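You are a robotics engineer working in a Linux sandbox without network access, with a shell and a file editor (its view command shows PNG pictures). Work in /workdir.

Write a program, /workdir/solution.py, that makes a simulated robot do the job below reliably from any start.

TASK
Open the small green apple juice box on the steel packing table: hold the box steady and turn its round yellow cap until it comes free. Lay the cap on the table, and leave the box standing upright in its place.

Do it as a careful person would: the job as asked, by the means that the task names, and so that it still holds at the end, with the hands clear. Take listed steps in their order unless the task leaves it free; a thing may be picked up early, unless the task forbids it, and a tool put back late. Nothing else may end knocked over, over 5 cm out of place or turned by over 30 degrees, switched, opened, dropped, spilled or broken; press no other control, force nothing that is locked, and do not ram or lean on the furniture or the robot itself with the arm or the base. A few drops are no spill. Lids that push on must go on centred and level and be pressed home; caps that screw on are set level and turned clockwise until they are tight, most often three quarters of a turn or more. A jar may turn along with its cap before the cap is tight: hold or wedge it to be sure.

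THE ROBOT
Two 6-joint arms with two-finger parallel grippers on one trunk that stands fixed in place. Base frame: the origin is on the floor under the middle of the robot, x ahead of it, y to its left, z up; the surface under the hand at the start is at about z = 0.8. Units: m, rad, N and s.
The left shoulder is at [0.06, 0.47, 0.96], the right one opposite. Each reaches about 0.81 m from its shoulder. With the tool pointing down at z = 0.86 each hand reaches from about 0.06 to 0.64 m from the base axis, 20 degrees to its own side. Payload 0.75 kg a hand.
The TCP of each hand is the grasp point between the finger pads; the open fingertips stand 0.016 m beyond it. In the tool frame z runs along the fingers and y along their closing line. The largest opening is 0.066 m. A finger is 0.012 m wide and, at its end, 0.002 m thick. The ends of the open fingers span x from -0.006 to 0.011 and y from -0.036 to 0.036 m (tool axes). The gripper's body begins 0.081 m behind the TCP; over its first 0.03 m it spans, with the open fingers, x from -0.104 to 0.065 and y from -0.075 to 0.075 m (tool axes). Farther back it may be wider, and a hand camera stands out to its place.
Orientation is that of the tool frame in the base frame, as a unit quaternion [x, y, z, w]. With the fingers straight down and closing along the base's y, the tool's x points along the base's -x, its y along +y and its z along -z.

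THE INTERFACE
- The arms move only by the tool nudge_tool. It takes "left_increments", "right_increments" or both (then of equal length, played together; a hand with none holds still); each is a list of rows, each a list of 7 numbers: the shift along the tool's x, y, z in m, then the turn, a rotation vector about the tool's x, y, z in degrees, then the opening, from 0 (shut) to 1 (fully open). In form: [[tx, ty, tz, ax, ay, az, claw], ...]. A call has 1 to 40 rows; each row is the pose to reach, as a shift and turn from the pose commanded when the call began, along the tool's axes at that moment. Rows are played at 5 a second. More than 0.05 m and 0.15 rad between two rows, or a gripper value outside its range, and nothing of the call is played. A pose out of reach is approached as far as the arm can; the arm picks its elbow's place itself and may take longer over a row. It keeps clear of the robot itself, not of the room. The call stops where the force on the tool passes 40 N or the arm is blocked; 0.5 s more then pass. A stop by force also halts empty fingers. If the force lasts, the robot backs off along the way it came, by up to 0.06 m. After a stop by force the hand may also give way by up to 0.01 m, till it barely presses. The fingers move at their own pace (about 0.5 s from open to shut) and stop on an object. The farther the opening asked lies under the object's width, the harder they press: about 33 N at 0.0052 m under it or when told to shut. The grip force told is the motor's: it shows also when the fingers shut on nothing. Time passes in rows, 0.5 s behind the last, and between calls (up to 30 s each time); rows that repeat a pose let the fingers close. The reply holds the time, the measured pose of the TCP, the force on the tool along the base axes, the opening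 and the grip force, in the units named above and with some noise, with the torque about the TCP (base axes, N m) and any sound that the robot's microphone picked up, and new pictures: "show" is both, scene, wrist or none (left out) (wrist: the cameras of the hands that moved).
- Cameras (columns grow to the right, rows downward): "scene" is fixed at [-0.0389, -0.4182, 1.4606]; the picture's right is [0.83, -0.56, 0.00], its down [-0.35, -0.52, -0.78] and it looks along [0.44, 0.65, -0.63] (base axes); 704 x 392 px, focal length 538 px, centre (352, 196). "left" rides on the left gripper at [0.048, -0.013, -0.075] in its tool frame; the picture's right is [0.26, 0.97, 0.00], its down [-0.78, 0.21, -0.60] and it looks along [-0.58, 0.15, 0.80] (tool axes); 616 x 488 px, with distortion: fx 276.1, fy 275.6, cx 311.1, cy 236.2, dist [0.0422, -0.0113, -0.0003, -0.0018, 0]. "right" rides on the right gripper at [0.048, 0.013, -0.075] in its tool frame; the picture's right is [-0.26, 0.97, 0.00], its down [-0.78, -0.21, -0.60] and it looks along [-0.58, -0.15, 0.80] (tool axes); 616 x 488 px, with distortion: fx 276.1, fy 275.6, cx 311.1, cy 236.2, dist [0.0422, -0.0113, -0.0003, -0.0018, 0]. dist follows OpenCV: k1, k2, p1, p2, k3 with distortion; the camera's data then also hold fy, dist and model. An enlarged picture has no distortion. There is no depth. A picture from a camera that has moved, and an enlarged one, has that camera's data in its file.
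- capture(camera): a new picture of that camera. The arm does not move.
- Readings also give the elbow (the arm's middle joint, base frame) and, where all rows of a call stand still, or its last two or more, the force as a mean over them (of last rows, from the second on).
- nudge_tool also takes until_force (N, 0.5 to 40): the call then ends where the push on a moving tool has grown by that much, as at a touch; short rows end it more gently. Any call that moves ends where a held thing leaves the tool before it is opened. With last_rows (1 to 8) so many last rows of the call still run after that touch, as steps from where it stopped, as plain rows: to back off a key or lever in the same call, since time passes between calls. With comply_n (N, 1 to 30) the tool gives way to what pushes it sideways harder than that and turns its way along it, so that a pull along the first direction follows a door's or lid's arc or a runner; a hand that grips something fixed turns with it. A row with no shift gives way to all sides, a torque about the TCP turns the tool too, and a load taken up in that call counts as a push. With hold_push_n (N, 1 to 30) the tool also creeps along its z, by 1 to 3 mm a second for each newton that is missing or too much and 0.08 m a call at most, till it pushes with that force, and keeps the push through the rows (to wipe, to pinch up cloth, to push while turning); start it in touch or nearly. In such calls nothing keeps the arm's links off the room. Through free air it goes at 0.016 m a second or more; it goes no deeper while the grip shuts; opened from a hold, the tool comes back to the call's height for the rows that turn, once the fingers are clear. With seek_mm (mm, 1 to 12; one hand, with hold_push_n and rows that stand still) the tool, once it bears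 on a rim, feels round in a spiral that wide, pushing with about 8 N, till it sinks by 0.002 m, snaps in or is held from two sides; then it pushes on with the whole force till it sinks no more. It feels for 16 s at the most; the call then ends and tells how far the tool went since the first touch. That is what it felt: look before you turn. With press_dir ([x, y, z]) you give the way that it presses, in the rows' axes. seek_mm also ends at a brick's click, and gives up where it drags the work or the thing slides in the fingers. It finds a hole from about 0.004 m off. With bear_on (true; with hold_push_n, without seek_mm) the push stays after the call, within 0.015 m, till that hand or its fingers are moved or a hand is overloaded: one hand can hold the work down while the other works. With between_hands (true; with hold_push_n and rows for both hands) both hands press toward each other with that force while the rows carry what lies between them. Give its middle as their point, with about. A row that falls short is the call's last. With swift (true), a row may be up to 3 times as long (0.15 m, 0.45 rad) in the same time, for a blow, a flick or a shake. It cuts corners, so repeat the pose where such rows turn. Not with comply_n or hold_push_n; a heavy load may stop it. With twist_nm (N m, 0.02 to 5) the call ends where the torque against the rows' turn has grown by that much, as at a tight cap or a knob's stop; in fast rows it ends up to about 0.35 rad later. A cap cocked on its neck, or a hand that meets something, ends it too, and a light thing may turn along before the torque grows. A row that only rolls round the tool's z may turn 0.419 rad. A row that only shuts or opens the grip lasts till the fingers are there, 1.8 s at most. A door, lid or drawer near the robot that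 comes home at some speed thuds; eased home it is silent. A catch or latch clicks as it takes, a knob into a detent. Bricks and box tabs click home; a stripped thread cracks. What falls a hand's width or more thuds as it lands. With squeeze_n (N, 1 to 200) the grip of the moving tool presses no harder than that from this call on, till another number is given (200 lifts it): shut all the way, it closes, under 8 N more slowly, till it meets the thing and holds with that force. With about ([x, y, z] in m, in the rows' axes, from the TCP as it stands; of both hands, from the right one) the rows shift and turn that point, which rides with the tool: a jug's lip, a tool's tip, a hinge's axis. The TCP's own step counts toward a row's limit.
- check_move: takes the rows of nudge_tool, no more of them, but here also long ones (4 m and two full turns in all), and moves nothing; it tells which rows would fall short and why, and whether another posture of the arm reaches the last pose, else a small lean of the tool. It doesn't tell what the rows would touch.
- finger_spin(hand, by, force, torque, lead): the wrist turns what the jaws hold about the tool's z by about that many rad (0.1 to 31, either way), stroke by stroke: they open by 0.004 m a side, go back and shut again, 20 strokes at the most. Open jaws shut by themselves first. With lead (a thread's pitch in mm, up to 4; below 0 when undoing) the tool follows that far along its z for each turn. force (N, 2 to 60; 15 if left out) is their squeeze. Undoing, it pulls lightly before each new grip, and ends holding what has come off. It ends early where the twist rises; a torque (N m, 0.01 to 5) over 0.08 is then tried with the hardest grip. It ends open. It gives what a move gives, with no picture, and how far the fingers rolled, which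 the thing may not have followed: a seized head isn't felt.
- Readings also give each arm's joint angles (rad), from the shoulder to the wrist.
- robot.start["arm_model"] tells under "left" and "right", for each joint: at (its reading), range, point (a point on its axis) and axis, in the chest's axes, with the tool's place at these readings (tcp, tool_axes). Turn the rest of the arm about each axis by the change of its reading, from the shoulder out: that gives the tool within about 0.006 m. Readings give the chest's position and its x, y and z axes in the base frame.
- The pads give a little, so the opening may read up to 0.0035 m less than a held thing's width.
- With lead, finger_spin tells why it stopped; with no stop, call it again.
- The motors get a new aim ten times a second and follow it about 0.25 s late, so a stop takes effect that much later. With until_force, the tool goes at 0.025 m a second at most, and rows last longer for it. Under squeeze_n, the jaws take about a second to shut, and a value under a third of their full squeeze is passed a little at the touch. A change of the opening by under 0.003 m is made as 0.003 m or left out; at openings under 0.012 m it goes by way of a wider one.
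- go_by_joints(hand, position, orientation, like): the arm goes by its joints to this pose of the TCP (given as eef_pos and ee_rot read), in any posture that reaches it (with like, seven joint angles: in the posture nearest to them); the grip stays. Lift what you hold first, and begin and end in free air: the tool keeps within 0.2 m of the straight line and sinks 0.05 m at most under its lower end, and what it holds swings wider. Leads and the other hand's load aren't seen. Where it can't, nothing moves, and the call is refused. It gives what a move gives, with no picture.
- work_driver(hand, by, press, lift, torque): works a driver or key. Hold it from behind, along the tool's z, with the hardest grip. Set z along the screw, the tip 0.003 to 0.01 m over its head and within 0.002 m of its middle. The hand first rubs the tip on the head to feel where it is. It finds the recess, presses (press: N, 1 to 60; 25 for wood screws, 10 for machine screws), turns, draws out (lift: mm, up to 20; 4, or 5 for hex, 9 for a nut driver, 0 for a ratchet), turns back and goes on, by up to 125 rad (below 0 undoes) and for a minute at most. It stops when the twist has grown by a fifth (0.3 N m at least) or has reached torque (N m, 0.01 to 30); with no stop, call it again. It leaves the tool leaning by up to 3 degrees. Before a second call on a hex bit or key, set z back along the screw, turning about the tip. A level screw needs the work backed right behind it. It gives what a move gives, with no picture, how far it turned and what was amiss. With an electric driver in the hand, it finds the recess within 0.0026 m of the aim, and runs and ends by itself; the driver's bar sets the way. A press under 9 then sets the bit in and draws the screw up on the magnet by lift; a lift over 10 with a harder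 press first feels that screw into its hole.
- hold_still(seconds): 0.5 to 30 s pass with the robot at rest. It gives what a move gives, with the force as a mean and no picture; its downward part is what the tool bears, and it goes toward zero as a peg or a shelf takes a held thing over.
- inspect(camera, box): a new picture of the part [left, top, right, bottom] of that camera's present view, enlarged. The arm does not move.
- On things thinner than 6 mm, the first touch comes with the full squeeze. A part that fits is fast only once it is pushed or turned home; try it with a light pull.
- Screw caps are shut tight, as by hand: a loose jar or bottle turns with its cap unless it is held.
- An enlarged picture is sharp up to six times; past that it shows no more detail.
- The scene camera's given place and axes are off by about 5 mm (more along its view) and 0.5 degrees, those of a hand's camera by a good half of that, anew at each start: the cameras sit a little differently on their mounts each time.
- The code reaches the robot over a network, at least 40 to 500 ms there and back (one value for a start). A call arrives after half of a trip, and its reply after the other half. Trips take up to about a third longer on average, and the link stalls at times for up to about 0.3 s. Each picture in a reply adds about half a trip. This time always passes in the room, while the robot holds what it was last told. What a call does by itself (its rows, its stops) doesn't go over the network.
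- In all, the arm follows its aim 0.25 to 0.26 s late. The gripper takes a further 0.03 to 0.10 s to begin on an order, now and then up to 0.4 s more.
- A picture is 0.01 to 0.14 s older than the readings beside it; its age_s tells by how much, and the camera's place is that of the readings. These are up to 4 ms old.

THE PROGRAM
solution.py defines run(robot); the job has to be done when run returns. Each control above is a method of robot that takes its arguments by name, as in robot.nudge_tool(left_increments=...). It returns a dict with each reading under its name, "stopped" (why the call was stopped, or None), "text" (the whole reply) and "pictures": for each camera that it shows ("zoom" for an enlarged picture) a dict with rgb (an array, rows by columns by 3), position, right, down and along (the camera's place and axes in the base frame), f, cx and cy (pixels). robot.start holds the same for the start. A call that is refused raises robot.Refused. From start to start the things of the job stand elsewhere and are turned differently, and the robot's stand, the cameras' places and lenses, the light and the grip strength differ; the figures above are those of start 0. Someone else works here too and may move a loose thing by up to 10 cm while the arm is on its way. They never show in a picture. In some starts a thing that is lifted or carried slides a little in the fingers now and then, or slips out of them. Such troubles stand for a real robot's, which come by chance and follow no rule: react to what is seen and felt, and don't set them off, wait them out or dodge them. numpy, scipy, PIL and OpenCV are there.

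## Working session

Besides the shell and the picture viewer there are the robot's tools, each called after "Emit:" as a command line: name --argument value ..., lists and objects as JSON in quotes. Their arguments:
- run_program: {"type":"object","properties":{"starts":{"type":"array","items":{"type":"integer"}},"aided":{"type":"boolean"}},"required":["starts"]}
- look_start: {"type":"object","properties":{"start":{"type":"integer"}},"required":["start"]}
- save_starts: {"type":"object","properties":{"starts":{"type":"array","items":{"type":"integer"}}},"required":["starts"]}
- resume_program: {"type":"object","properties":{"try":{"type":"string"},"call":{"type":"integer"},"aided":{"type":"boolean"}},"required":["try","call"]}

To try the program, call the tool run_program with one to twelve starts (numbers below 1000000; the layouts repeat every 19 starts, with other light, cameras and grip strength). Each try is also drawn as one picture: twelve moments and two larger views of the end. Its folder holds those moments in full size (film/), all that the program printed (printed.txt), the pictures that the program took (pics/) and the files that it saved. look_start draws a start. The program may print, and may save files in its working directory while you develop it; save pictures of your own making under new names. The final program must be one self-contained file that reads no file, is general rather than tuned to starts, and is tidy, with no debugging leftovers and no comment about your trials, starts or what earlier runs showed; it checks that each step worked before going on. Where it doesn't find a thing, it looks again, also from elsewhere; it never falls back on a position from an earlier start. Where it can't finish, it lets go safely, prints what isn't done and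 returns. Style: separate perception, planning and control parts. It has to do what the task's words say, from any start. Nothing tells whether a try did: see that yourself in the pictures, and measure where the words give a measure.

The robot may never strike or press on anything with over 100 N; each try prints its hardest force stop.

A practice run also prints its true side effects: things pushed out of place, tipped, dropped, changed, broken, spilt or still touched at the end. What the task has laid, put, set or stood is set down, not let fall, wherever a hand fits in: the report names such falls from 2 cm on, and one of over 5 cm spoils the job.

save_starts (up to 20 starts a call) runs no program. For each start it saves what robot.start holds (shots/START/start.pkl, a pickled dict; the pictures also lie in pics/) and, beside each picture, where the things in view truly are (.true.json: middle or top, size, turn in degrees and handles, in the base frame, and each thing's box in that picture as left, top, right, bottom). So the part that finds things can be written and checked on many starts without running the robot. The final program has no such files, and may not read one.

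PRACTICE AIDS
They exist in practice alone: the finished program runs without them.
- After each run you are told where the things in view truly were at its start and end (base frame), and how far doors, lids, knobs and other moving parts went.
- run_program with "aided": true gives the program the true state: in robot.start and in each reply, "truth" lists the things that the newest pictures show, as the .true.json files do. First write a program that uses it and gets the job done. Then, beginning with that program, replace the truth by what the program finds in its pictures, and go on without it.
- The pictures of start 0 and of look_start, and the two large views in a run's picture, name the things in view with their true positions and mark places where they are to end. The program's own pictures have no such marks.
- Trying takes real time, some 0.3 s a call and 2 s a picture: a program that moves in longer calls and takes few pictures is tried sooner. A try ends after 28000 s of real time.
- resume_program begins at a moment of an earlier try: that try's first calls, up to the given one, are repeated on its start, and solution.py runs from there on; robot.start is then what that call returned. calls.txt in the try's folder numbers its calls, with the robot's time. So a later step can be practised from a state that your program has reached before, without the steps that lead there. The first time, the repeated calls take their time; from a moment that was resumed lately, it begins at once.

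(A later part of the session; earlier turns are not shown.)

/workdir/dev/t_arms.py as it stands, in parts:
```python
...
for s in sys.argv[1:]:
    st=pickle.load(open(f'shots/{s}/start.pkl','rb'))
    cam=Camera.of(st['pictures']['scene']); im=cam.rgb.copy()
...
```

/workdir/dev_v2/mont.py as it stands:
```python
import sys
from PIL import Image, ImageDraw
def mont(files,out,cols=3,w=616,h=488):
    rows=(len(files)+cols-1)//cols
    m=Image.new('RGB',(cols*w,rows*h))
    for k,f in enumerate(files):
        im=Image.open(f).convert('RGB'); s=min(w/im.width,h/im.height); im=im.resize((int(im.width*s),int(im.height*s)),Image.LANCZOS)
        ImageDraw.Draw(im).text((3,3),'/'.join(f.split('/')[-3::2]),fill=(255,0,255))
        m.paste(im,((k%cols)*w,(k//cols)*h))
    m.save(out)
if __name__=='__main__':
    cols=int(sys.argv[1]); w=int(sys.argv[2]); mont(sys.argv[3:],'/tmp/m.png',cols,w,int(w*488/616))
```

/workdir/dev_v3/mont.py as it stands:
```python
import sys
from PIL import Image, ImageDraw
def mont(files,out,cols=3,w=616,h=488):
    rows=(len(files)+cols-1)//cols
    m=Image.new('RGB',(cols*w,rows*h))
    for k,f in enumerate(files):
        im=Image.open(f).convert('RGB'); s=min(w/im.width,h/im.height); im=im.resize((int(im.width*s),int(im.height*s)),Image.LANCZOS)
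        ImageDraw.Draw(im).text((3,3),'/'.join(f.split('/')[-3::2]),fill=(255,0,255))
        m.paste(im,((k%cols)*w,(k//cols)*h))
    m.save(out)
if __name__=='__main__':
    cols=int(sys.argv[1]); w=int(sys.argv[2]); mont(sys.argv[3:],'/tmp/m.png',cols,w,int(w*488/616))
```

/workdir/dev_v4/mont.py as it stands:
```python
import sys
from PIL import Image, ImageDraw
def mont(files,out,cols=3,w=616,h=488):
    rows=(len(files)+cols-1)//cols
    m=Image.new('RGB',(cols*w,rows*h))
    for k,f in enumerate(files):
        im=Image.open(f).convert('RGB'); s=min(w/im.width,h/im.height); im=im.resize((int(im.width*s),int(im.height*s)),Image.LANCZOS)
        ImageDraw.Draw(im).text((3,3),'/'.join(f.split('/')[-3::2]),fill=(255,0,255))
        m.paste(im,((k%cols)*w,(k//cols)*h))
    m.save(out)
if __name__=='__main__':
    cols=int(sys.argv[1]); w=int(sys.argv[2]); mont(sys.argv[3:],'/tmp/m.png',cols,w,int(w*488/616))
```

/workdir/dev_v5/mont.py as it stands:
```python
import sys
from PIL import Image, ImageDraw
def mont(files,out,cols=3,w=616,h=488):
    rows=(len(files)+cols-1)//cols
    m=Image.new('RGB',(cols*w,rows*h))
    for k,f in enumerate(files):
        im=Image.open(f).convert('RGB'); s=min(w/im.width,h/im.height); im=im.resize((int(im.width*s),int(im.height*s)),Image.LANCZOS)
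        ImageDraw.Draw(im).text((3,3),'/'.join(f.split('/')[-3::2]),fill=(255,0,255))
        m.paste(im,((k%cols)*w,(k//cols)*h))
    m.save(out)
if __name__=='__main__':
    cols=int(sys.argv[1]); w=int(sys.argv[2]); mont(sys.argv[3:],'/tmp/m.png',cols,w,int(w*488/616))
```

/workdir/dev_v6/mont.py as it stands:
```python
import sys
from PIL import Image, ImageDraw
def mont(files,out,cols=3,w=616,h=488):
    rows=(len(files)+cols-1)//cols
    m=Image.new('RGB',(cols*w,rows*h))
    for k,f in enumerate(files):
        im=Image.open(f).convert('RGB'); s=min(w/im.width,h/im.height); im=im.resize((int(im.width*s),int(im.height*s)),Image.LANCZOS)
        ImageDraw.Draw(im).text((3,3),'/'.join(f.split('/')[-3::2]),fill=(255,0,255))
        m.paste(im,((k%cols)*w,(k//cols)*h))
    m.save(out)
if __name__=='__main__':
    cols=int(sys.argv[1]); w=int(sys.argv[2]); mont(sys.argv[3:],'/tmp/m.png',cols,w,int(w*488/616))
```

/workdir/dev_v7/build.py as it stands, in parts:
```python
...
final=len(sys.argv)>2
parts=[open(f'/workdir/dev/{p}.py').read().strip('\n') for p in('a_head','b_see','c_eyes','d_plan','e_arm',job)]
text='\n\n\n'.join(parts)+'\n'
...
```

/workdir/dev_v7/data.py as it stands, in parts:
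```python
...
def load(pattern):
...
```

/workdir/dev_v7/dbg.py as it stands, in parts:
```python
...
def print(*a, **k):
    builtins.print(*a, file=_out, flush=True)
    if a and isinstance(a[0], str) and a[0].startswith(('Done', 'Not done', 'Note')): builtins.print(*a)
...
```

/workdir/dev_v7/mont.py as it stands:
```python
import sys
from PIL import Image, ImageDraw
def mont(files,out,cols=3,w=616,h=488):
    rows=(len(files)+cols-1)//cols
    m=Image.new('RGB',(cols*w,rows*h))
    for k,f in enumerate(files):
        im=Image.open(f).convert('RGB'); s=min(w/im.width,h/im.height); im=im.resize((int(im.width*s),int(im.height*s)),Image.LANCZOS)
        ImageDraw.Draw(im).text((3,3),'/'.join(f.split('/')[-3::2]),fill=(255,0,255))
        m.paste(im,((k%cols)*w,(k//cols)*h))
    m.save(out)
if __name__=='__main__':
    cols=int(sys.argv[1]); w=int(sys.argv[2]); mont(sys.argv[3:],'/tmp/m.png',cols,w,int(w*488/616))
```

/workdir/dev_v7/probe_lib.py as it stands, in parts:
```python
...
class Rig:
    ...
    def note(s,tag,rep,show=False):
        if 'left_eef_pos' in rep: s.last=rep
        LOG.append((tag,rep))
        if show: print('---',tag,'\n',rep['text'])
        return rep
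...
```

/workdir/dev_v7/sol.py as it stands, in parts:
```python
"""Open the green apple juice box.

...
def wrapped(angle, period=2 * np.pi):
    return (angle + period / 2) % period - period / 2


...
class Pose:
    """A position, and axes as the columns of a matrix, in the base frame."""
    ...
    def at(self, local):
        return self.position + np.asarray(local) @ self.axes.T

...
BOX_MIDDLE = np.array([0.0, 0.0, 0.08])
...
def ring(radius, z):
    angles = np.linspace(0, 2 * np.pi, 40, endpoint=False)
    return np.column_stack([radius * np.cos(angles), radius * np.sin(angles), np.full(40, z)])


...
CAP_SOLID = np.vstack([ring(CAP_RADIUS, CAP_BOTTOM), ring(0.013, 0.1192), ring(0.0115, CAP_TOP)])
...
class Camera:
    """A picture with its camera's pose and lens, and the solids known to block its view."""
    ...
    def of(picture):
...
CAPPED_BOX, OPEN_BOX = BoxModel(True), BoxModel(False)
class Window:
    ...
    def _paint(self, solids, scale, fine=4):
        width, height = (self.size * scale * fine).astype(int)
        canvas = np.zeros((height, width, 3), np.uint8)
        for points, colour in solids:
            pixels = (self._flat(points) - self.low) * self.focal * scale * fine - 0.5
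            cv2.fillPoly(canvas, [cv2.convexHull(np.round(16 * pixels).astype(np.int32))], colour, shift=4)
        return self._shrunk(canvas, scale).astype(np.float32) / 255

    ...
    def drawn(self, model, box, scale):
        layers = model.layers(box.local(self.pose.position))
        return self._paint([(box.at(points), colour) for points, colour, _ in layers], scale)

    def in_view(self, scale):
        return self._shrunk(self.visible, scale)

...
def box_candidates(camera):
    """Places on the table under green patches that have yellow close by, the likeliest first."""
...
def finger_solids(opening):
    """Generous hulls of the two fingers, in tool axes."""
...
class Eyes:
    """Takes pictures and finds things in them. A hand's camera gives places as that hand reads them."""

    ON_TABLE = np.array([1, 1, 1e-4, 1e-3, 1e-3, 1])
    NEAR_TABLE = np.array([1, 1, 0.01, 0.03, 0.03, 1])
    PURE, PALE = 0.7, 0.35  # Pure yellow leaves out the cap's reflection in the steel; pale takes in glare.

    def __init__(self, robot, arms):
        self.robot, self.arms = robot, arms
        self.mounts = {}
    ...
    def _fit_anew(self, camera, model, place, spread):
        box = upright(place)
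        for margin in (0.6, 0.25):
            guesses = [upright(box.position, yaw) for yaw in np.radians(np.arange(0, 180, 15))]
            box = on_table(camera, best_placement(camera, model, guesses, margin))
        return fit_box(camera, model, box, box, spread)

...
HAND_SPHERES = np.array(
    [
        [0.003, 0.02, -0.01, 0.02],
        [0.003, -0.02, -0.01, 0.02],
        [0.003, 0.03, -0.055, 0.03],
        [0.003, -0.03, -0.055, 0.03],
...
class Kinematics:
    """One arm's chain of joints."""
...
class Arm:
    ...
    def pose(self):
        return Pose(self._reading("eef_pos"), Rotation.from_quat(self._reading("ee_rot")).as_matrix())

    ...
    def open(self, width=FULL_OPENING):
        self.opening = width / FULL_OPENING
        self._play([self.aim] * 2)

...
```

View /tmp/m.png

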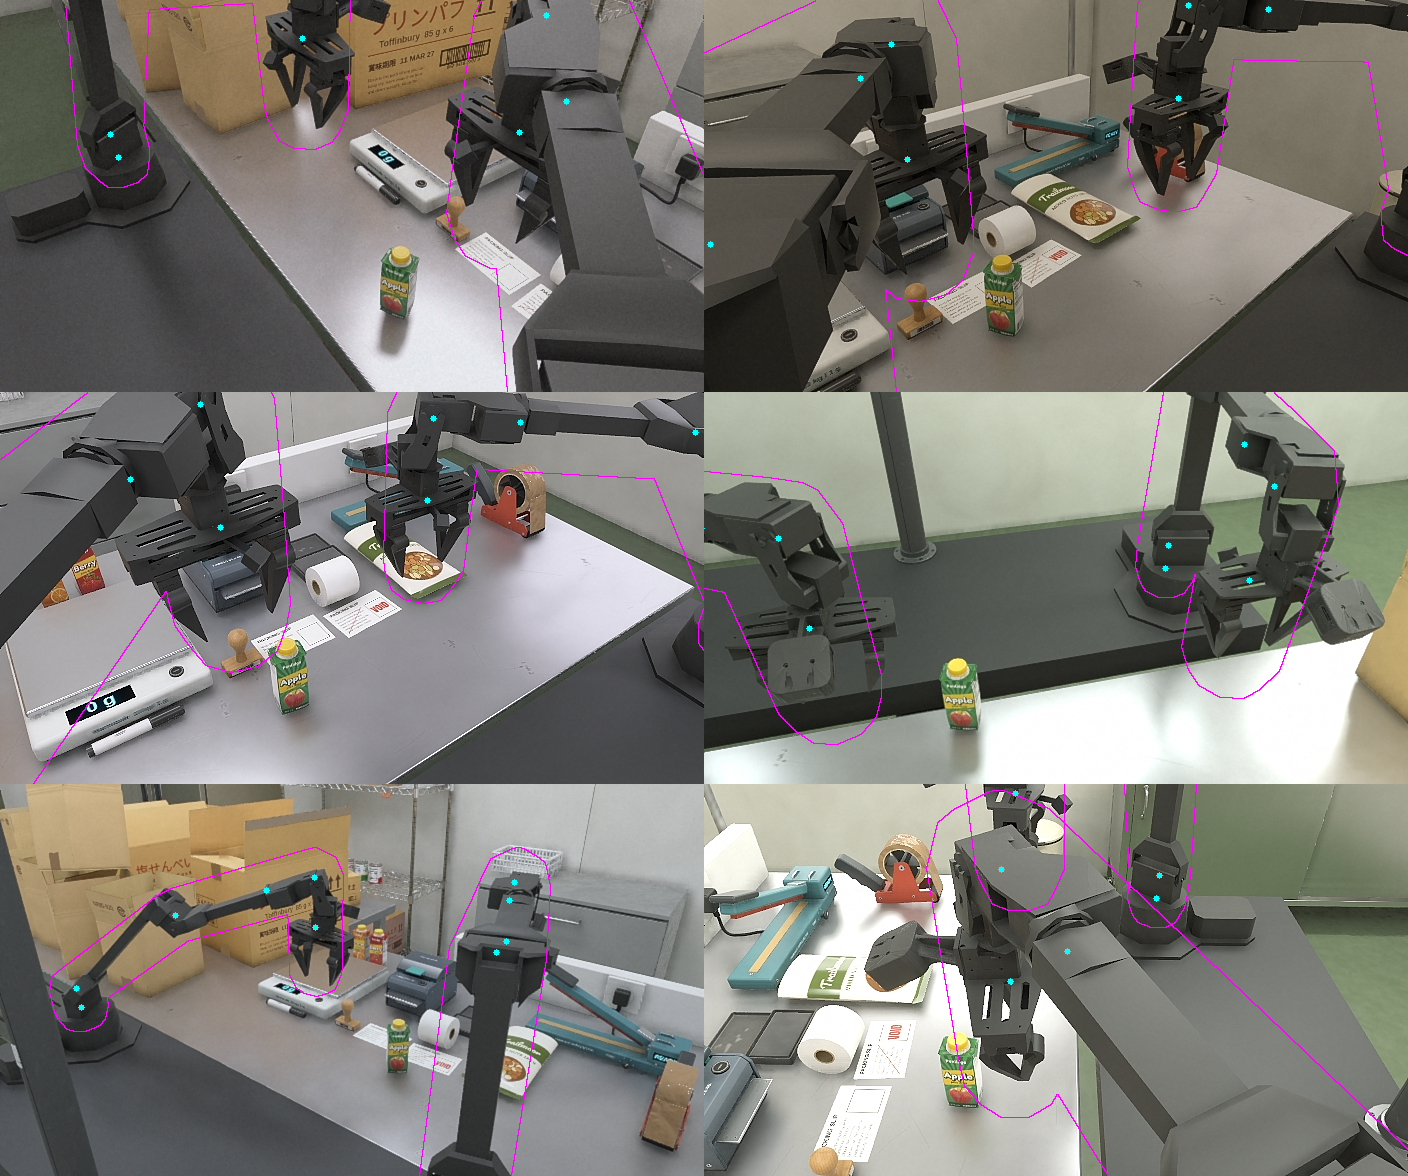

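```bash
cd /workdir && cat > dev/t_hidden.py <<'EOF'
import sys,json,pickle,glob,os; sys.path.insert(0,'/workdir/dev')
from sol import *
np.set_printoptions(precision=0,suppress=True,linewidth=200)
BALL=np.vstack([ring(np.cos(a),np.sin(a))[::4] for a in np.linspace(-1.4,1.4,5)])
def solids(st,side):
    k=Kinematics(st,side); pose=Pose(np.array(st[side+'_eef_pos']),Rotation.from_quat(st[side+'_ee_rot']).as_matrix())
    chain=k.shoulder,np.array(st[side+'_elbow']),pose.at(HAND_SPHERES[-1,:3])
    return [np.vstack([a+.05*BALL,b+.05*BALL]) for a,b in zip(chain,chain[1:])]+[pose.at(s[:3])+s[3]*BALL for s in HAND_SPHERES]
E=Eyes.__new__(Eyes)
def shown(s):
    w=s.window; d=w.drawn(CAPPED_BOX,s.pose,1)
    full=w._paint([(s.pose.at(np.vstack([CAPPED_BOX.body,CAP_SOLID])),(255,0,0))],1)[...,0]
    return (full*w.in_view(1)).sum()/full.sum()
starts=sorted(os.listdir('shots'),key=int)[int(sys.argv[1])::2]
for s in starts:
    st=pickle.load(open(f'shots/{s}/start.pkl','rb'))
    T=[t for c in('scene','left','right') for t in json.load(open(f'shots/{s}/pics/000_{c}.true.json'))['things'] if t['name']=='juice box' and t['centre'][0]<.8]
    if not T: print(s,'no truth'); continue
    b=T[0]; out=''
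    for name in('scene','left','right'):
        cam=Camera.of(st['pictures'][name]); cams=[]
        if name!='scene':
            tool=Pose(np.array(st[name+'_eef_pos']),Rotation.from_quat(st[name+'_ee_rot']).as_matrix())
            cams=[replace(cam,blockers=tuple(tool.at(x) for x in finger_solids(.066)))]
        else: cams=[cam,replace(cam,blockers=tuple(solids(st,'left')+solids(st,'right')))]
        for cam in cams:
            F=[E._fit_anew(cam,CAPPED_BOX,p,Eyes.ON_TABLE if name=='scene' else Eyes.NEAR_TABLE) for p in box_candidates(cam)]
            if not F: out+=' | %s -'%name[0]+' '*27; continue
            f=max(F,key=lambda f:f.match)
            out+=' | %s e%4.0f yaw%4.0f m%.2f sh%.2f'%(name[0],np.linalg.norm((f.pose.at(BOX_MIDDLE)[:2]-b['centre'][:2])*1e3),np.degrees(wrapped(f.pose.yaw-np.radians(b['yaw']),np.pi)),f.match,shown(f))
    print('%6s'%s,out,flush=True)
EOF
(OMP_NUM_THREADS=1 timeout 560 python3 dev/t_hidden.py 0 > /tmp/h0.txt 2>&1 &) ; OMP_NUM_THREADS=1 timeout 560 python3 dev/t_hidden.py 1 > /tmp/h1.txt 2>&1; sleep 5; cat /tmp/h0.txt /tmp/h1.txt | sort -n
```

```text
     0  | s e   6 yaw   3 m0.90 sh1.00 | s e   6 yaw   3 m0.90 sh1.00 | l e   7 yaw   2 m0.98 sh1.00 | r e  12 yaw  -2 m0.98 sh1.00
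     1  | s e   1 yaw   3 m0.92 sh1.00 | s e   1 yaw   3 m0.92 sh1.00 | l e  18 yaw  -2 m0.74 sh0.52 | r e  12 yaw   8 m0.94 sh0.71
     2  | s e   5 yaw   4 m0.89 sh1.00 | s e   5 yaw   3 m0.89 sh1.00 | l e  39 yaw  40 m0.00 sh0.02 | r e   8 yaw  -3 m0.00 sh0.00
     3  | s e   3 yaw   1 m0.91 sh1.00 | s e   3 yaw   1 m0.91 sh1.00 | l e  14 yaw  -0 m0.91 sh0.64 | r -                           
     4  | s e   7 yaw   5 m0.90 sh1.00 | s e   7 yaw   5 m0.90 sh1.00 | l e   9 yaw   2 m0.96 sh1.00 | r e  14 yaw  -1 m0.95 sh0.98
     5  | s e  12 yaw   3 m0.94 sh1.00 | s e  12 yaw   3 m0.94 sh1.00 | l e  26 yaw   0 m0.49 sh0.35 | r e  14 yaw   3 m0.87 sh0.73
     6  | s e  17 yaw   2 m0.94 sh1.00 | s e  17 yaw   2 m0.94 sh1.00 | l -                            | r -                           
     7  | s e  10 yaw   1 m0.94 sh1.00 | s e  10 yaw   1 m0.94 sh1.00 | l e   1 yaw  -2 m0.05 sh0.33 | r e  18 yaw  -2 m0.95 sh1.00
     8  | s e  18 yaw   3 m0.91 sh1.00 | s e  18 yaw   3 m0.91 sh1.00 | l -                            | r -                           
     9  | s e  22 yaw  -1 m0.91 sh1.00 | s e  22 yaw  -1 m0.91 sh1.00 | l e  15 yaw  -4 m1.00 sh1.00 | r e   1 yaw -85 m0.88 sh0.95
    10  | s e  24 yaw   3 m0.93 sh1.00 | s e  24 yaw   3 m0.93 sh1.00 | l e  13 yaw   2 m0.96 sh0.58 | r e   5 yaw   5 m0.93 sh0.56
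    11  | s e   6 yaw   0 m0.88 sh1.00 | s e   6 yaw   0 m0.88 sh1.00 | l e   6 yaw  -1 m0.60 sh0.60 | r e  20 yaw  -2 m0.92 sh0.83
    12  | s e   1 yaw   0 m0.85 sh1.00 | s e   1 yaw   0 m0.85 sh1.00 | l e  10 yaw   7 m0.94 sh0.96 | r e  10 yaw  -2 m0.99 sh1.00
    13  | s e  14 yaw  20 m0.77 sh1.00 | s e  14 yaw  17 m0.79 sh1.00 | l e   9 yaw   4 m0.75 sh0.52 | r e  10 yaw  -7 m0.93 sh0.97
    14  | s e  19 yaw   1 m0.94 sh1.00 | s e  19 yaw   1 m0.94 sh1.00 | l e  41 yaw  19 m0.01 sh0.02 | r e   9 yaw   5 m0.99 sh0.92
    15  | s e  10 yaw   2 m0.93 sh1.00 | s e  10 yaw   2 m0.93 sh1.00 | l -                            | r e  50 yaw -75 m0.01 sh0.00
    16  | s e  15 yaw   3 m0.89 sh1.00 | s e  15 yaw   1 m0.89 sh1.00 | l e  29 yaw   1 m0.94 sh0.94 | r e  26 yaw   2 m0.97 sh1.00
    17  | s e  12 yaw   2 m0.91 sh1.00 | s e  12 yaw   2 m0.91 sh1.00 | l e  12 yaw  24 m0.04 sh0.02 | r e  85 yaw  76 m0.00 sh0.00
    18  | s e  10 yaw   2 m0.92 sh1.00 | s e  10 yaw   2 m0.93 sh0.99 | l e   7 yaw   1 m0.97 sh0.72 | r e  11 yaw  -6 m0.72 sh0.50
250001  | s e  24 yaw   3 m0.89 sh1.00 | s e  24 yaw   3 m0.89 sh1.00 | l e  10 yaw   0 m1.00 sh0.76 | r -                           
600001  | s e  19 yaw   4 m0.92 sh1.00 | s e  19 yaw   4 m0.92 sh1.00 | l e   2 yaw   2 m1.00 sh0.98 | r e  19 yaw  -1 m0.93 sh0.85
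600002  | s e  10 yaw   3 m0.94 sh1.00 | s e  10 yaw   3 m0.94 sh1.00 | l e  13 yaw  -1 m0.94 sh1.00 | r e  14 yaw   2 m0.97 sh1.00
600003  | s e   7 yaw   0 m0.92 sh1.00 | s e   7 yaw   0 m0.92 sh1.00 | l -                            | r -                           
600004  | s e   1 yaw   2 m0.91 sh1.00 | s e   1 yaw   2 m0.91 sh1.00 | l e  19 yaw   2 m0.94 sh1.00 | r e  46 yaw -58 m0.01 sh0.01
600005  | s e   4 yaw   4 m0.95 sh1.00 | s e   4 yaw   4 m0.95 sh1.00 | l e  17 yaw  -2 m0.99 sh0.89 | r e  14 yaw  -7 m0.19 sh0.39
600006  | s e  40 yaw  -1 m0.92 sh1.00 | s e  40 yaw  -1 m0.92 sh1.00 | l -                            | r e  11 yaw   3 m0.99 sh0.99
600007  | s e   5 yaw   5 m0.94 sh1.00 | s e   5 yaw   5 m0.94 sh1.00 | l -                            | r -                           
600008  | s e  11 yaw   5 m0.90 sh1.00 | s e  11 yaw   5 m0.90 sh1.00 | l e   7 yaw  -5 m0.31 sh0.53 | r e  16 yaw   0 m0.94 sh1.00
600009  | s e  10 yaw   3 m0.91 sh1.00 | s e  10 yaw   3 m0.91 sh1.00 | l e  14 yaw  84 m0.08 sh0.10 | r e  17 yaw   3 m0.26 sh0.22
600010  | s e  16 yaw   0 m0.95 sh1.00 | s e  16 yaw   0 m0.95 sh1.00 | l e  13 yaw  -5 m1.00 sh0.81 | r e   7 yaw   3 m0.95 sh1.00
600011  | s e   6 yaw  -3 m0.77 sh1.00 | s e   6 yaw   1 m0.89 sh0.76 | l e   9 yaw   4 m0.73 sh0.62 | r e   9 yaw   4 m0.91 sh0.69
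600012  | s e  15 yaw   1 m0.91 sh1.00 | s e  15 yaw   1 m0.91 sh1.00 | l e   7 yaw  -3 m0.79 sh0.70 | r e 330 yaw  38 m0.53 sh1.00
600013  | s e  15 yaw   2 m0.88 sh1.00 | s e  15 yaw   2 m0.88 sh1.00 | l e  19 yaw   1 m0.27 sh0.49 | r e  14 yaw  -2 m0.99 sh1.00
600014  | s e   3 yaw   2 m0.90 sh1.00 | s e 511 yaw  45 m0.36 sh0.65 | l e   8 yaw   0 m0.95 sh0.81 | r -                           
600015  | s e   7 yaw  -2 m0.98 sh0.86 | s e   7 yaw  -2 m0.98 sh0.86 | l e  16 yaw  -5 m0.99 sh0.99 | r e  12 yaw   7 m0.98 sh0.92
600016  | s e  12 yaw   1 m0.90 sh1.00 | s e  12 yaw   1 m0.90 sh1.00 | l e  21 yaw   1 m0.32 sh0.18 | r -                           
600017  | s e   4 yaw  -3 m0.86 sh1.00 | s e   5 yaw   0 m0.85 sh0.59 | l e  27 yaw   0 m0.95 sh0.97 | r e  22 yaw  11 m0.85 sh0.81
600018  | s e  10 yaw   4 m0.92 sh1.00 | s e  10 yaw   4 m0.92 sh1.00 | l e   8 yaw   1 m0.93 sh0.93 | r e  12 yaw -60 m0.07 sh0.24
600019  | s e  12 yaw   2 m0.90 sh1.00 | s e  11 yaw  -3 m0.90 sh0.43 | l e  13 yaw   2 m0.20 sh0.34 | r e   7 yaw  -2 m0.94 sh1.00
600020  | s e  15 yaw   4 m0.92 sh1.00 | s e  15 yaw   4 m0.92 sh1.00 | l e   9 yaw   2 m0.99 sh1.00 | r e  14 yaw  -4 m0.98 sh1.00
600021  | s e   4 yaw   3 m0.91 sh1.00 | s e   4 yaw   3 m0.91 sh1.00 | l e  16 yaw  -1 m0.95 sh1.00 | r e  18 yaw   1 m0.98 sh1.00
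600022  | s e   0 yaw   1 m0.94 sh1.00 | s e   0 yaw   1 m0.94 sh1.00 | l -                            | r -                           
600023  | s e   4 yaw   2 m0.91 sh1.00 | s e   4 yaw   2 m0.91 sh1.00 | l e  21 yaw -16 m0.03 sh0.05 | r -                           
600024  | s e   4 yaw   1 m0.92 sh1.00 | s e   4 yaw   1 m0.92 sh1.00 | l e  16 yaw  -1 m0.93 sh0.72 | r e  13 yaw  -6 m0.14 sh0.32
600025  | s e  12 yaw   3 m0.95 sh1.00 | s e  12 yaw   3 m0.95 sh1.00 | l e  22 yaw   5 m0.92 sh0.84 | r e  15 yaw   3 m0.99 sh0.94
600026  | s e   5 yaw   3 m0.90 sh1.00 | s e   5 yaw   3 m0.90 sh1.00 | l -                            | r -                           
600027  | s e   4 yaw   4 m0.91 sh1.00 | s e   4 yaw   4 m0.91 sh1.00 | l e   2 yaw  -1 m0.18 sh0.40 | r e  14 yaw  -0 m0.94 sh1.00
600028  | s e   5 yaw   4 m0.94 sh1.00 | s e   5 yaw   4 m0.94 sh1.00 | l -                            | r e 504 yaw   3 m0.00 sh0.00
600029  | s e  11 yaw   1 m0.89 sh1.00 | s e  11 yaw   1 m0.89 sh1.00 | l e  16 yaw  -5 m0.74 sh0.69 | r e   4 yaw   3 m0.89 sh0.99
600030  | s e   7 yaw   1 m0.90 sh1.00 | s e   7 yaw   1 m0.90 sh1.00 | l e  19 yaw   5 m0.49 sh0.32 | r e  29 yaw  45 m0.10 sh0.23
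600031  | s e   4 yaw   0 m0.93 sh1.00 | s e   4 yaw   0 m0.93 sh1.00 | l e   6 yaw  -3 m0.54 sh0.62 | r -                           
600032  | s e   7 yaw   3 m0.94 sh1.00 | s e   7 yaw   3 m0.94 sh1.00 | l e  18 yaw   8 m0.92 sh0.74 | r e  30 yaw -12 m0.07 sh0.35
600033  | s e   9 yaw   2 m0.94 sh1.00 | s e   9 yaw   2 m0.94 sh1.00 | l e   7 yaw   1 m0.96 sh0.80 | r e   6 yaw   2 m0.99 sh1.00
600034  | s e   8 yaw   0 m0.84 sh1.00 | s e   8 yaw   0 m0.84 sh1.00 | l e  19 yaw  -8 m0.94 sh1.00 | r e   8 yaw  15 m0.93 sh0.94
600035  | s e   9 yaw   4 m0.93 sh1.00 | s e   9 yaw   4 m0.93 sh1.00 | l e  12 yaw   4 m0.26 sh0.14 | r e  12 yaw   3 m0.97 sh0.92
600036  | s e   7 yaw   2 m0.91 sh1.00 | s e   7 yaw   2 m0.91 sh1.00 | l e  24 yaw   1 m0.95 sh0.95 | r e  25 yaw   2 m0.93 sh1.00
600037  | s -                            | s -                            | l e  10 yaw   1 m0.94 sh0.72 | r e  13 yaw  -3 m0.06 sh0.11
600038  | s e   8 yaw   1 m0.91 sh1.00 | s e   8 yaw   1 m0.91 sh1.00 | l e   6 yaw   5 m0.00 sh0.12 | r e  13 yaw  -1 m0.93 sh0.66
600039  | s e   6 yaw   3 m0.92 sh1.00 | s e   6 yaw   3 m0.92 sh1.00 | l e   6 yaw   2 m0.99 sh1.00 | r e  11 yaw  -3 m0.98 sh1.00
600040  | s e  12 yaw   2 m0.93 sh1.00 | s e  12 yaw   2 m0.93 sh1.00 | l e  20 yaw  -2 m0.59 sh0.63 | r e  19 yaw   1 m0.98 sh1.00
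600041  | s e   7 yaw   4 m0.90 sh1.00 | s e   7 yaw   4 m0.90 sh1.00 | l e  36 yaw  66 m0.00 sh0.00 | r -                           
600042  | s e  13 yaw   3 m0.94 sh1.00 | s e  13 yaw   3 m0.94 sh1.00 | l e  18 yaw  -2 m0.66 sh0.44 | r e  25 yaw  -6 m0.17 sh0.36
600043  | s e  11 yaw   2 m0.90 sh1.00 | s e  11 yaw   2 m0.90 sh1.00 | l e  10 yaw   1 m0.95 sh1.00 | r e  22 yaw  -1 m0.94 sh0.98
600044  | s e   8 yaw   3 m0.94 sh1.00 | s e   8 yaw   3 m0.94 sh1.00 | l e  29 yaw  -0 m0.69 sh0.46 | r e  14 yaw -78 m0.06 sh0.22
600045  | s e  16 yaw   4 m0.94 sh1.00 | s e  16 yaw   4 m0.94 sh1.00 | l -                            | r -                           
600046  | s e   3 yaw   4 m0.87 sh1.00 | s e   5 yaw   7 m0.70 sh0.44 | l e  10 yaw  -1 m0.34 sh0.49 | r e  13 yaw  -2 m0.69 sh0.49
600047  | s e   6 yaw   1 m0.93 sh1.00 | s e   6 yaw   1 m0.93 sh1.00 | l -                            | r -                           
600048  | s e   6 yaw   3 m0.94 sh1.00 | s e   6 yaw   3 m0.94 sh1.00 | l e  14 yaw  -4 m1.00 sh0.96 | r e   6 yaw   3 m0.93 sh0.89
600049  | s e   2 yaw   2 m0.88 sh1.00 | s e   2 yaw   2 m0.90 sh0.98 | l e   4 yaw   7 m0.92 sh0.69 | r e   6 yaw   4 m0.92 sh0.56
600050  | s e   5 yaw  -2 m0.89 sh1.00 | s e   5 yaw  -2 m0.89 sh1.00 | l e   6 yaw  19 m0.56 sh0.60 | r e  21 yaw   3 m0.85 sh0.64
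600051  | s e  10 yaw   3 m0.93 sh1.00 | s e  10 yaw   3 m0.93 sh1.00 | l e  16 yaw   7 m0.93 sh0.72 | r e  22 yaw -13 m0.00 sh0.18
600052  | s e  11 yaw   2 m0.90 sh1.00 | s e  11 yaw   2 m0.90 sh1.00 | l e  10 yaw   3 m0.97 sh0.66 | r e  13 yaw   2 m0.99 sh1.00
600053  | s e  13 yaw  18 m0.77 sh1.00 | s e  13 yaw  18 m0.77 sh1.00 | l e  15 yaw  -0 m0.89 sh1.00 | r e  23 yaw   6 m0.48 sh0.24
600054  | s e  11 yaw   2 m0.90 sh1.00 | s e  11 yaw   2 m0.90 sh1.00 | l e  15 yaw   0 m0.19 sh0.13 | r e  42 yaw  77 m0.00 sh0.00
600055  | s e  14 yaw   0 m0.92 sh1.00 | s e  14 yaw   0 m0.92 sh1.00 | l e  38 yaw  -1 m0.29 sh0.15 | r e 299 yaw  45 m0.00 sh0.02
600056  | s e   7 yaw   9 m0.84 sh1.00 | s e   9 yaw  15 m0.81 sh0.63 | l e  16 yaw -23 m0.01 sh0.01 | r e  14 yaw -15 m0.03 sh0.17
600057  | s e  11 yaw -16 m0.91 sh1.00 | s e  11 yaw -16 m0.91 sh1.00 | l -                            | r e  16 yaw  -1 m0.35 sh0.26
600058  | s e   6 yaw   2 m0.94 sh1.00 | s e   6 yaw   2 m0.94 sh1.00 | l e  13 yaw   2 m1.00 sh1.00 | r e  18 yaw  -2 m0.98 sh1.00
600059  | s e  15 yaw   3 m0.92 sh1.00 | s e  14 yaw   3 m0.92 sh0.99 | l e  19 yaw  -0 m0.95 sh1.00 | r e 363 yaw -33 m0.38 sh1.00
600060  | s e   3 yaw   3 m0.89 sh1.00 | s e   3 yaw   3 m0.89 sh1.00 | l e  43 yaw  57 m0.00 sh0.00 | r e  22 yaw  18 m0.14 sh0.21
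600061  | s e   5 yaw   5 m0.91 sh1.00 | s e   5 yaw   5 m0.91 sh1.00 | l e  22 yaw  -6 m0.80 sh0.73 | r -                           
600062  | s e   5 yaw  -1 m0.90 sh1.00 | s e   5 yaw  -1 m0.90 sh1.00 | l e  16 yaw   1 m0.94 sh1.00 | r e  18 yaw  -2 m0.96 sh1.00
600063  | s e  11 yaw   4 m0.94 sh1.00 | s e  11 yaw   4 m0.94 sh1.00 | l e  21 yaw   0 m1.00 sh0.99 | r e  10 yaw   3 m0.99 sh0.91
600064  | s e   8 yaw   4 m0.88 sh1.00 | s e   8 yaw   4 m0.88 sh1.00 | l -                            | r -                           
600065  | s e   8 yaw   6 m0.91 sh1.00 | s e   8 yaw   6 m0.91 sh1.00 | l -                            | r e  15 yaw  -4 m0.60 sh0.49
600066  | s e  16 yaw   5 m0.93 sh1.00 | s e  16 yaw   5 m0.93 sh1.00 | l e  16 yaw  78 m0.04 sh0.08 | r e  14 yaw   3 m0.55 sh0.34
600067  | s e  10 yaw   1 m0.87 sh1.00 | s e  10 yaw   1 m0.87 sh1.00 | l e  20 yaw  -4 m1.00 sh0.79 | r e   4 yaw   3 m0.90 sh0.96
600068  | s e   8 yaw   3 m0.92 sh1.00 | s e   8 yaw   3 m0.92 sh1.00 | l e   9 yaw  18 m0.58 sh0.64 | r -                           
600069  | s e   7 yaw   5 m0.90 sh1.00 | s e   7 yaw   5 m0.90 sh1.00 | l e  15 yaw -53 m0.00 sh0.00 | r e  24 yaw  -2 m0.94 sh1.00
600070  | s e   2 yaw  -0 m0.90 sh1.00 | s e   2 yaw  -0 m0.90 sh1.00 | l e  22 yaw   3 m0.91 sh0.95 | r e  40 yaw -24 m0.00 sh0.24
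600071  | s e  12 yaw   3 m0.93 sh1.00 | s e  12 yaw   3 m0.93 sh1.00 | l e  11 yaw   4 m0.97 sh0.61 | r e  20 yaw  12 m0.00 sh0.16
600072  | s e   9 yaw   4 m0.93 sh1.00 | s e   9 yaw   4 m0.93 sh1.00 | l e  31 yaw  -7 m0.10 sh0.31 | r -                           
600073  | s e   5 yaw   2 m0.94 sh1.00 | s e   5 yaw   2 m0.94 sh1.00 | l -                            | r e  60 yaw -29 m0.05 sh0.23
600074  | s e  12 yaw   5 m0.91 sh1.00 | s e  12 yaw   5 m0.91 sh1.00 | l e  38 yaw   2 m0.36 sh0.18 | r e  31 yaw  11 m0.97 sh0.78
600075  | s e   6 yaw   3 m0.93 sh1.00 | s e   6 yaw   3 m0.93 sh1.00 | l e   7 yaw   0 m0.94 sh0.68 | r e  11 yaw -45 m0.01 sh0.28
600076  | s e   7 yaw   4 m0.90 sh1.00 | s e   7 yaw   4 m0.90 sh1.00 | l e   9 yaw   1 m1.00 sh0.96 | r e  17 yaw   1 m0.62 sh0.38
600077  | s e   9 yaw   3 m0.93 sh1.00 | s e   9 yaw   3 m0.93 sh1.00 | l e   5 yaw   2 m1.00 sh0.83 | r e  12 yaw  -0 m0.92 sh0.85
600078  | s e   6 yaw  -0 m0.92 sh1.00 | s e   6 yaw  -0 m0.92 sh1.00 | l e  12 yaw  -2 m0.95 sh1.00 | r e  14 yaw   6 m0.67 sh0.30
600079  | s e  12 yaw  -1 m0.87 sh1.00 | s e  12 yaw  -1 m0.87 sh1.00 | l -                            | r -                           
600080  | s e   5 yaw   2 m0.93 sh1.00 | s e   5 yaw   2 m0.93 sh1.00 | l e  19 yaw  78 m0.00 sh0.00 | r e 321 yaw -72 m0.05 sh0.17
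600081  | s e   7 yaw   2 m0.93 sh1.00 | s e   7 yaw   2 m0.93 sh1.00 | l e   4 yaw   1 m0.94 sh1.00 | r e  18 yaw  -1 m0.94 sh0.73
600082  | s e  17 yaw   2 m0.93 sh1.00 | s e  17 yaw   2 m0.93 sh1.00 | l e  27 yaw   5 m0.72 sh0.54 | r e  12 yaw   3 m0.99 sh1.00
600083  | s e  18 yaw   2 m0.88 sh1.00 | s e  18 yaw   2 m0.88 sh1.00 | l -                            | r -                           
600084  | s e  11 yaw   3 m0.93 sh1.00 | s e  11 yaw   3 m0.93 sh1.00 | l e   5 yaw  -0 m0.13 sh0.39 | r e  19 yaw  -1 m0.75 sh0.51
600085  | s e   5 yaw   3 m0.93 sh1.00 | s e   5 yaw   3 m0.93 sh1.00 | l -                            | r -                           
600086  | s e   4 yaw   2 m0.93 sh1.00 | s e   4 yaw   2 m0.93 sh1.00 | l e  15 yaw  -3 m1.00 sh0.99 | r e   8 yaw   3 m0.94 sh1.00
600087  | s e  10 yaw   1 m0.92 sh1.00 | s e  10 yaw   1 m0.92 sh1.00 | l e   9 yaw   5 m0.99 sh0.77 | r e   8 yaw   6 m0.88 sh0.70
600088  | s e   5 yaw   2 m0.93 sh1.00 | s e   5 yaw   2 m0.93 sh1.00 | l -                            | r -                           
600089  | s e   4 yaw   1 m0.94 sh1.00 | s e   4 yaw   1 m0.94 sh1.00 | l e  14 yaw   7 m0.92 sh0.77 | r e  28 yaw  -9 m0.00 sh0.16
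600090  | s e   6 yaw   0 m0.79 sh1.00 | s e  21 yaw -13 m0.00 sh0.00 | l e   7 yaw   1 m0.88 sh0.77 | r -                           
600091  | s e  15 yaw   3 m0.91 sh1.00 | s e  15 yaw   3 m0.91 sh1.00 | l e  24 yaw  -1 m0.95 sh1.00 | r e  11 yaw   5 m0.94 sh1.00
600092  | s e   9 yaw  62 m0.86 sh1.00 | s e   8 yaw -11 m0.51 sh0.39 | l e  43 yaw  60 m0.00 sh0.00 | r e  15 yaw   3 m0.39 sh0.52
600093  | s e  12 yaw   2 m0.90 sh1.00 | s e  12 yaw   2 m0.90 sh1.00 | l e  33 yaw  -0 m0.96 sh1.00 | r e  28 yaw   4 m0.93 sh0.99
600094  | s e  23 yaw   3 m0.92 sh1.00 | s e  23 yaw   3 m0.92 sh1.00 | l e  12 yaw   1 m0.93 sh0.77 | r e  10 yaw   3 m0.03 sh0.07
600095  | s e   2 yaw   2 m0.90 sh1.00 | s e   2 yaw   2 m0.90 sh1.00 | l e  13 yaw -13 m0.01 sh0.27 | r e   7 yaw   1 m0.91 sh0.56
600096  | s e   5 yaw   3 m0.92 sh1.00 | s e   5 yaw   3 m0.92 sh1.00 | l e   6 yaw   2 m1.00 sh0.77 | r e  14 yaw  -1 m0.99 sh1.00
600097  | s e   5 yaw   2 m0.91 sh1.00 | s e   5 yaw   2 m0.91 sh1.00 | l e  16 yaw  -6 m0.64 sh0.53 | r e  11 yaw   4 m0.97 sh0.76
600098  | s e  19 yaw   3 m0.89 sh1.00 | s e  19 yaw   3 m0.89 sh0.91 | l e  23 yaw   2 m0.57 sh0.46 | r e  39 yaw -48 m0.00 sh0.00
600099  | s e  14 yaw   4 m0.91 sh1.00 | s e  14 yaw   4 m0.91 sh1.00 | l e  16 yaw   2 m0.95 sh1.00 | r e  55 yaw -42 m0.00 sh0.00
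600100  | s e   6 yaw   2 m0.92 sh1.00 | s e   6 yaw   2 m0.92 sh1.00 | l e  10 yaw   3 m0.94 sh0.80 | r e  22 yaw  -5 m0.05 sh0.28
830018  | s e  15 yaw  81 m0.78 sh1.00 | s e 131 yaw -27 m0.00 sh0.00 | l e  19 yaw  -6 m0.17 sh0.43 | r -                           
```

```bash
cd /workdir && cat runs/059_start830018/pics/007_right.json | head -c 900; echo; head -12 runs/059_start830018/calls.txt | cut -c1-200; cat > dev/t_lookyaw.py <<'EOF'
import sys,json,pickle,glob,os; sys.path.insert(0,'/workdir/dev')
from sol import *
np.set_printoptions(precision=0,suppress=True,linewidth=200)
def cam(p):
    j=json.load(open(p+'.json')); j['rgb']=cv2.imread(p+'.png')[...,::-1].copy(); return Camera.of(j)
E=Eyes.__new__(Eyes)
def truth(k):
    return [t for c in('scene','left','right') for t in json.load(open(f'shots/{k}/pics/000_{c}.true.json'))['things'] if t['name']=='juice box' and t['centre'][0]<.8][0]
runs=[r for r in sorted(glob.glob('runs/0[45]*')) if os.path.exists(r+'/pics/002_zoom.png')]
seen=set()
for r in runs[::-1][int(sys.argv[1])::2]:
    s=int(r.split('start')[1].split('_')[0])
    if s in seen: continue
    seen.add(s); b=truth(s%19)
    P=sorted(f[:-4] for f in glob.glob(r+'/pics/*.png'))
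    H=[p for p in P if p.endswith(('left','right')) and '/000_' not in p]
    if not H: continue
    out=''
    v=cam(r+'/pics/001_scene'); z=cam(r+'/pics/002_zoom')
    F=[E._fit_anew(v,CAPPED_BOX,p,Eyes.ON_TABLE) for p in box_candidates(v)]
    if F:
        f=max(F,key=lambda f:f.match); f=E._fit_anew(z,CAPPED_BOX,f.pose.position,Eyes.ON_TABLE)
        out+=' zoom yaw%4.0f m%.2f'%(np.degrees(wrapped(f.pose.yaw-np.radians(b['yaw']),np.pi)),f.match)
    c=cam(H[0])
    F=[E._fit_anew(c,CAPPED_BOX,p,Eyes.NEAR_TABLE) for p in box_candidates(c)]
    if F:
        f=max(F,key=lambda f:f.match)
        out+=' | %s e%4.0f yaw%4.0f m%.2f'%(H[0][-9:],np.linalg.norm((f.pose.at(BOX_MIDDLE)[:2]-b['centre'][:2])*1e3),np.degrees(wrapped(f.pose.yaw-np.radians(b['yaw']),np.pi)),f.match)
    print(r[5:],s%19,out,flush=True)
EOF
(OMP_NUM_THREADS=1 timeout 500 python3 dev/t_lookyaw.py 0 > /tmp/h0.txt 2>&1 &) ; OMP_NUM_THREADS=1 timeout 500 python3 dev/t_lookyaw.py 1 > /tmp/h1.txt 2>&1; sleep 8; cat /tmp/h0.txt /tmp/h1.txt | sort -k2 -n | sed 's/_start/ /; s/ zoom//'
```

```text
{"position": [0.2813, -0.1339, 0.9119], "right": [-0.753, 0.6134, 0.238], "down": [-0.0043, -0.3662, 0.9305], "along": [0.658, 0.6997, 0.2784], "f": 276.1, "cx": 311.1, "cy": 236.2, "fy": 275.6, "dist": [0.0422, -0.0113, -0.0003, -0.0018, 0], "model": "radial", "age_s": 0.103}
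1 0.5 s capture
2 1.2 s inspect
3 5.0 s go_by_joints
4 5.3 s capture
5 5.9 s inspect
6 7.7 s nudge_tool
7 8.0 s capture
8 9.6 s nudge_tool
9 10.6 s nudge_tool
10 12.2 s nudge_tool
11 15.4 s go_by_joints
12 15.6 s capture
048 600001 0  yaw   3 m0.94 | /007_left e 157 yaw  32 m0.75
054 710011 0  yaw   2 m0.94 | /007_left e 161 yaw  -7 m0.76
059 830015 0  yaw   2 m0.94 | /007_left e 104 yaw  -5 m0.83
048 600021 1  yaw   3 m0.94 | /007_left e  57 yaw  87 m0.67
050 600040 1  yaw   1 m0.95 | /007_left e  65 yaw  77 m0.66
055 710012 1  yaw   2 m0.94 | /008_left e  48 yaw  73 m0.68
059 830016 1  yaw   2 m0.94 | /007_left e  57 yaw  83 m0.65
048 600022 2  yaw   1 m0.95 | 007_right e  67 yaw  90 m0.68
051 600041 2  yaw   3 m0.94 | 007_right e  81 yaw  84 m0.68
052 600041 2  yaw   3 m0.94 | 007_right e  77 yaw  88 m0.71
052 600060 2  yaw   3 m0.94 | 008_right e  57 yaw -87 m0.64
052 600079 2  yaw   0 m0.92
052 600098 2  yaw  -0 m0.94 | 007_right e  88 yaw  67 m0.69
056 710013 2  yaw   2 m0.94 | 007_right e 115 yaw  80 m0.57
057 710013 2  yaw   2 m0.94 | 007_right e 116 yaw  79 m0.53
057 720007 2  yaw   2 m0.94 | 007_right e  69 yaw -87 m0.69
057 720026 2  yaw   2 m0.93 | 007_right e  70 yaw -86 m0.67
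057 720045 2  yaw   1 m0.94 | 007_right e  66 yaw  90 m0.70
059 830017 2  yaw   1 m0.94 | 007_right e  81 yaw  89 m0.70
048 600023 3  yaw   3 m0.95 | 007_right e  19 yaw   3 m0.93
052 600061 3  yaw   4 m0.94 | /007_left e  88 yaw  53 m0.33
055 710014 3  yaw   2 m0.93 | 008_right e  23 yaw   3 m0.96
059 830018 3  yaw -61 m0.90 | 007_right e  50 yaw  31 m0.79
049 600024 4  yaw   2 m0.94 | 007_right e  47 yaw  87 m0.65
050 600043 4  yaw   1 m0.93 | 007_right e  27 yaw  -1 m0.91
055 710015 4  yaw   1 m0.94 | 008_right e  44 yaw  79 m0.65
058 830000 4  yaw   1 m0.93 | 008_right e  43 yaw  83 m0.66
049 600025 5  yaw   2 m0.95 | 007_right e 251 yaw -67 m0.00
052 600063 5  yaw   3 m0.95 | /008_left e  39 yaw  73 m0.68
055 710016 5  yaw   2 m0.93 | 007_right e 249 yaw  69 m0.00
058 830001 5  yaw   2 m0.95 | 007_right e  13 yaw  -2 m0.96
049 600026 6  yaw   2 m0.94 | 007_right e   5 yaw   3 m0.94
050 600045 6  yaw   3 m0.95 | 007_right e  11 yaw   2 m0.92
055 197530 6  yaw   5 m0.94 | 007_right e 239 yaw -48 m0.00
055 710017 6  yaw   4 m0.94 | 007_right e 246 yaw -54 m0.00
058 830002 6  yaw   3 m0.95 | 007_right e  16 yaw   1 m0.97
049 600027 7  yaw   4 m0.94 | /007_left e   8 yaw   1 m0.98
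055 710018 7  yaw   2 m0.94 | /007_left e  35 yaw  -1 m0.95
058 830003 7  yaw   1 m0.94 | /007_left e   4 yaw  -2 m0.94
054 710000 8  yaw   2 m0.94 | 007_right e  76 yaw   3 m0.83
058 830004 8  yaw   2 m0.95 | 007_right e 236 yaw  47 m0.00
054 710001 9  yaw   1 m0.94 | /007_left e 333 yaw   9 m0.69
058 830005 9  yaw   1 m0.94 | /007_left e 350 yaw   2 m0.68
049 600030 10  yaw   2 m0.94 | 007_right e  59 yaw  90 m0.67
052 600049 10  yaw   2 m0.90 | /007_left e   5 yaw   2 m0.98
054 710002 10  yaw   5 m0.92 | 007_right e  67 yaw  82 m0.72
058 830006 10  yaw   4 m0.90 | 007_right e  85 yaw  83 m0.71
059 830025 10  yaw   2 m0.94 | 007_right e  45 yaw -87 m0.72
048 600012 11  yaw   1 m0.95 | /007_left e  98 yaw   2 m0.86
049 600031 11  yaw   0 m0.94 | /007_left e 268 yaw   9 m0.73
053 600012 11  yaw   1 m0.95 | /007_left e  93 yaw   2 m0.87
053 600031 11  yaw   0 m0.94 | /007_left e 240 yaw   9 m0.74
054 710003 11  yaw   1 m0.94 | /008_left e  27 yaw   1 m0.96
055 555913 11  yaw  -0 m0.93 | /007_left e 256 yaw  67 m0.00
055 83421 11  yaw   1 m0.94 | /007_left e 160 yaw  12 m0.79
058 830007 11  yaw  -0 m0.94 | /007_left e 252 yaw -83 m0.00
048 600013 12  yaw   1 m0.95 | 007_right e  37 yaw  -1 m0.89
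049 600032 12  yaw   2 m0.95 | 007_right e  28 yaw  -2 m0.94
054 710004 12  yaw   0 m0.95 | 007_right e  42 yaw  -4 m0.92
058 830008 12  yaw   1 m0.95 | 007_right e  69 yaw  -6 m0.78
048 600014 13  yaw   1 m0.92 | /007_left e  53 yaw -78 m0.66
053 600033 13  yaw   2 m0.95 | /007_left e  58 yaw -80 m0.64
053 600090 13  yaw   1 m0.84 | /008_left e  47 yaw  89 m0.67
054 710005 13  yaw   2 m0.95 | /007_left e  58 yaw -80 m0.64
058 830009 13  yaw   1 m0.94 | /008_left e  10 yaw  85 m0.67
048 600015 14  yaw  -2 m0.98 | /008_left e 252 yaw -25 m0.00
049 600034 14  yaw   3 m0.95 | 007_right e   6 yaw   7 m0.93
053 600091 14  yaw   1 m0.93 | /008_left e 265 yaw -40 m0.00
054 710006 14  yaw   2 m0.96 | /007_left e 104 yaw  69 m0.29
059 830010 14  yaw   2 m0.91 | /007_left e 247 yaw -25 m0.00
048 600016 15  yaw   1 m0.95 | /007_left e  44 yaw  89 m0.67
053 600092 15  yaw   1 m0.84 | /007_left e  44 yaw -90 m0.68
054 710007 15  yaw   0 m0.94 | /007_left e 246 yaw -46 m0.00
055 364207 15  yaw   2 m0.95 | /007_left e 248 yaw  49 m0.00
059 830011 15  yaw   3 m0.95 | /008_left e  52 yaw -86 m0.66
049 600017 16  yaw   1 m0.92 | /007_left e  11 yaw   0 m0.92
053 600036 16  yaw   2 m0.94 | /007_left e  18 yaw  -8 m0.87
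053 600093 16  yaw   1 m0.94 | /007_left e   2 yaw   2 m0.92
054 710008 16  yaw   1 m0.95 | /007_left e  16 yaw  -5 m0.88
059 830012 16  yaw   1 m0.94 | /007_left e 194 yaw   4 m0.51
048 600018 17  yaw   1 m0.94 | 007_right e 201 yaw -21 m0.58
052 600056 17  yaw   3 m0.94 | 007_right e  88 yaw  -8 m0.80
052 600075 17  yaw   2 m0.95 | 007_right e 210 yaw -36 m0.72
052 600094 17  yaw   2 m0.92 | 007_right e 256 yaw -48 m0.00
054 710009 17  yaw   2 m0.94 | 008_right e 190 yaw   7 m0.78
055 989898 17  yaw   2 m0.94 | 007_right e  68 yaw  -2 m0.85
057 720003 17  yaw   1 m0.95 | 007_right e  19 yaw  -4 m0.96
059 830013 17  yaw   3 m0.94 | 007_right e 232 yaw  31 m0.00
048 600019 18  yaw   1 m0.94 | /007_left e  17 yaw   5 m0.98
052 600057 18  yaw  -0 m0.92 | /007_left e  18 yaw   4 m0.93
052 600076 18  yaw   3 m0.94 | /007_left e  14 yaw   2 m0.99
053 600057 18  yaw  -0 m0.92 | /007_left e  14 yaw   4 m0.96
053 600076 18  yaw   3 m0.94 | /007_left e  14 yaw   3 m0.96
054 710010 18  yaw   3 m0.94 | /007_left e  13 yaw   3 m0.96
057 720004 18  yaw   3 m0.93 | /007_left e  13 yaw   9 m0.92
059 830014 18  yaw   3 m0.93 | /007_left e  12 yaw   2 m0.98
```

```bash
cd /workdir && ls -d runs/*250001*; ls runs/*250001*/pics | head -30 | tr '\n' ' '; d=$(ls -d runs/*250001* | head -1); python3 dev/mont.py 3 460 shots/250001/pics/000_scene.png shots/250001/pics/000_left.png shots/250001/pics/000_right.png $(ls $d/pics/*right.png | sed -n 2,4p)
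```

```text
runs/022_start250001
runs/023_start250001
runs/037_start250001
runs/022_start250001/pics: 000_left.json 000_left.png 000_right.json 000_right.png 000_scene.json 000_scene.png 001_scene.json 001_scene.png 002_zoom.json 002_zoom.png 004_scene.json 004_scene.png 005_zoom.json 005_zoom.png 007_left.json 007_left.png 009_left.json 009_left.png 011_left.json 011_left.png 019_right.json 019_right.png 022_right.json 022_right.png 025_right.json 025_right.png 027_right.json 027_right.png 041_scene.json 
```

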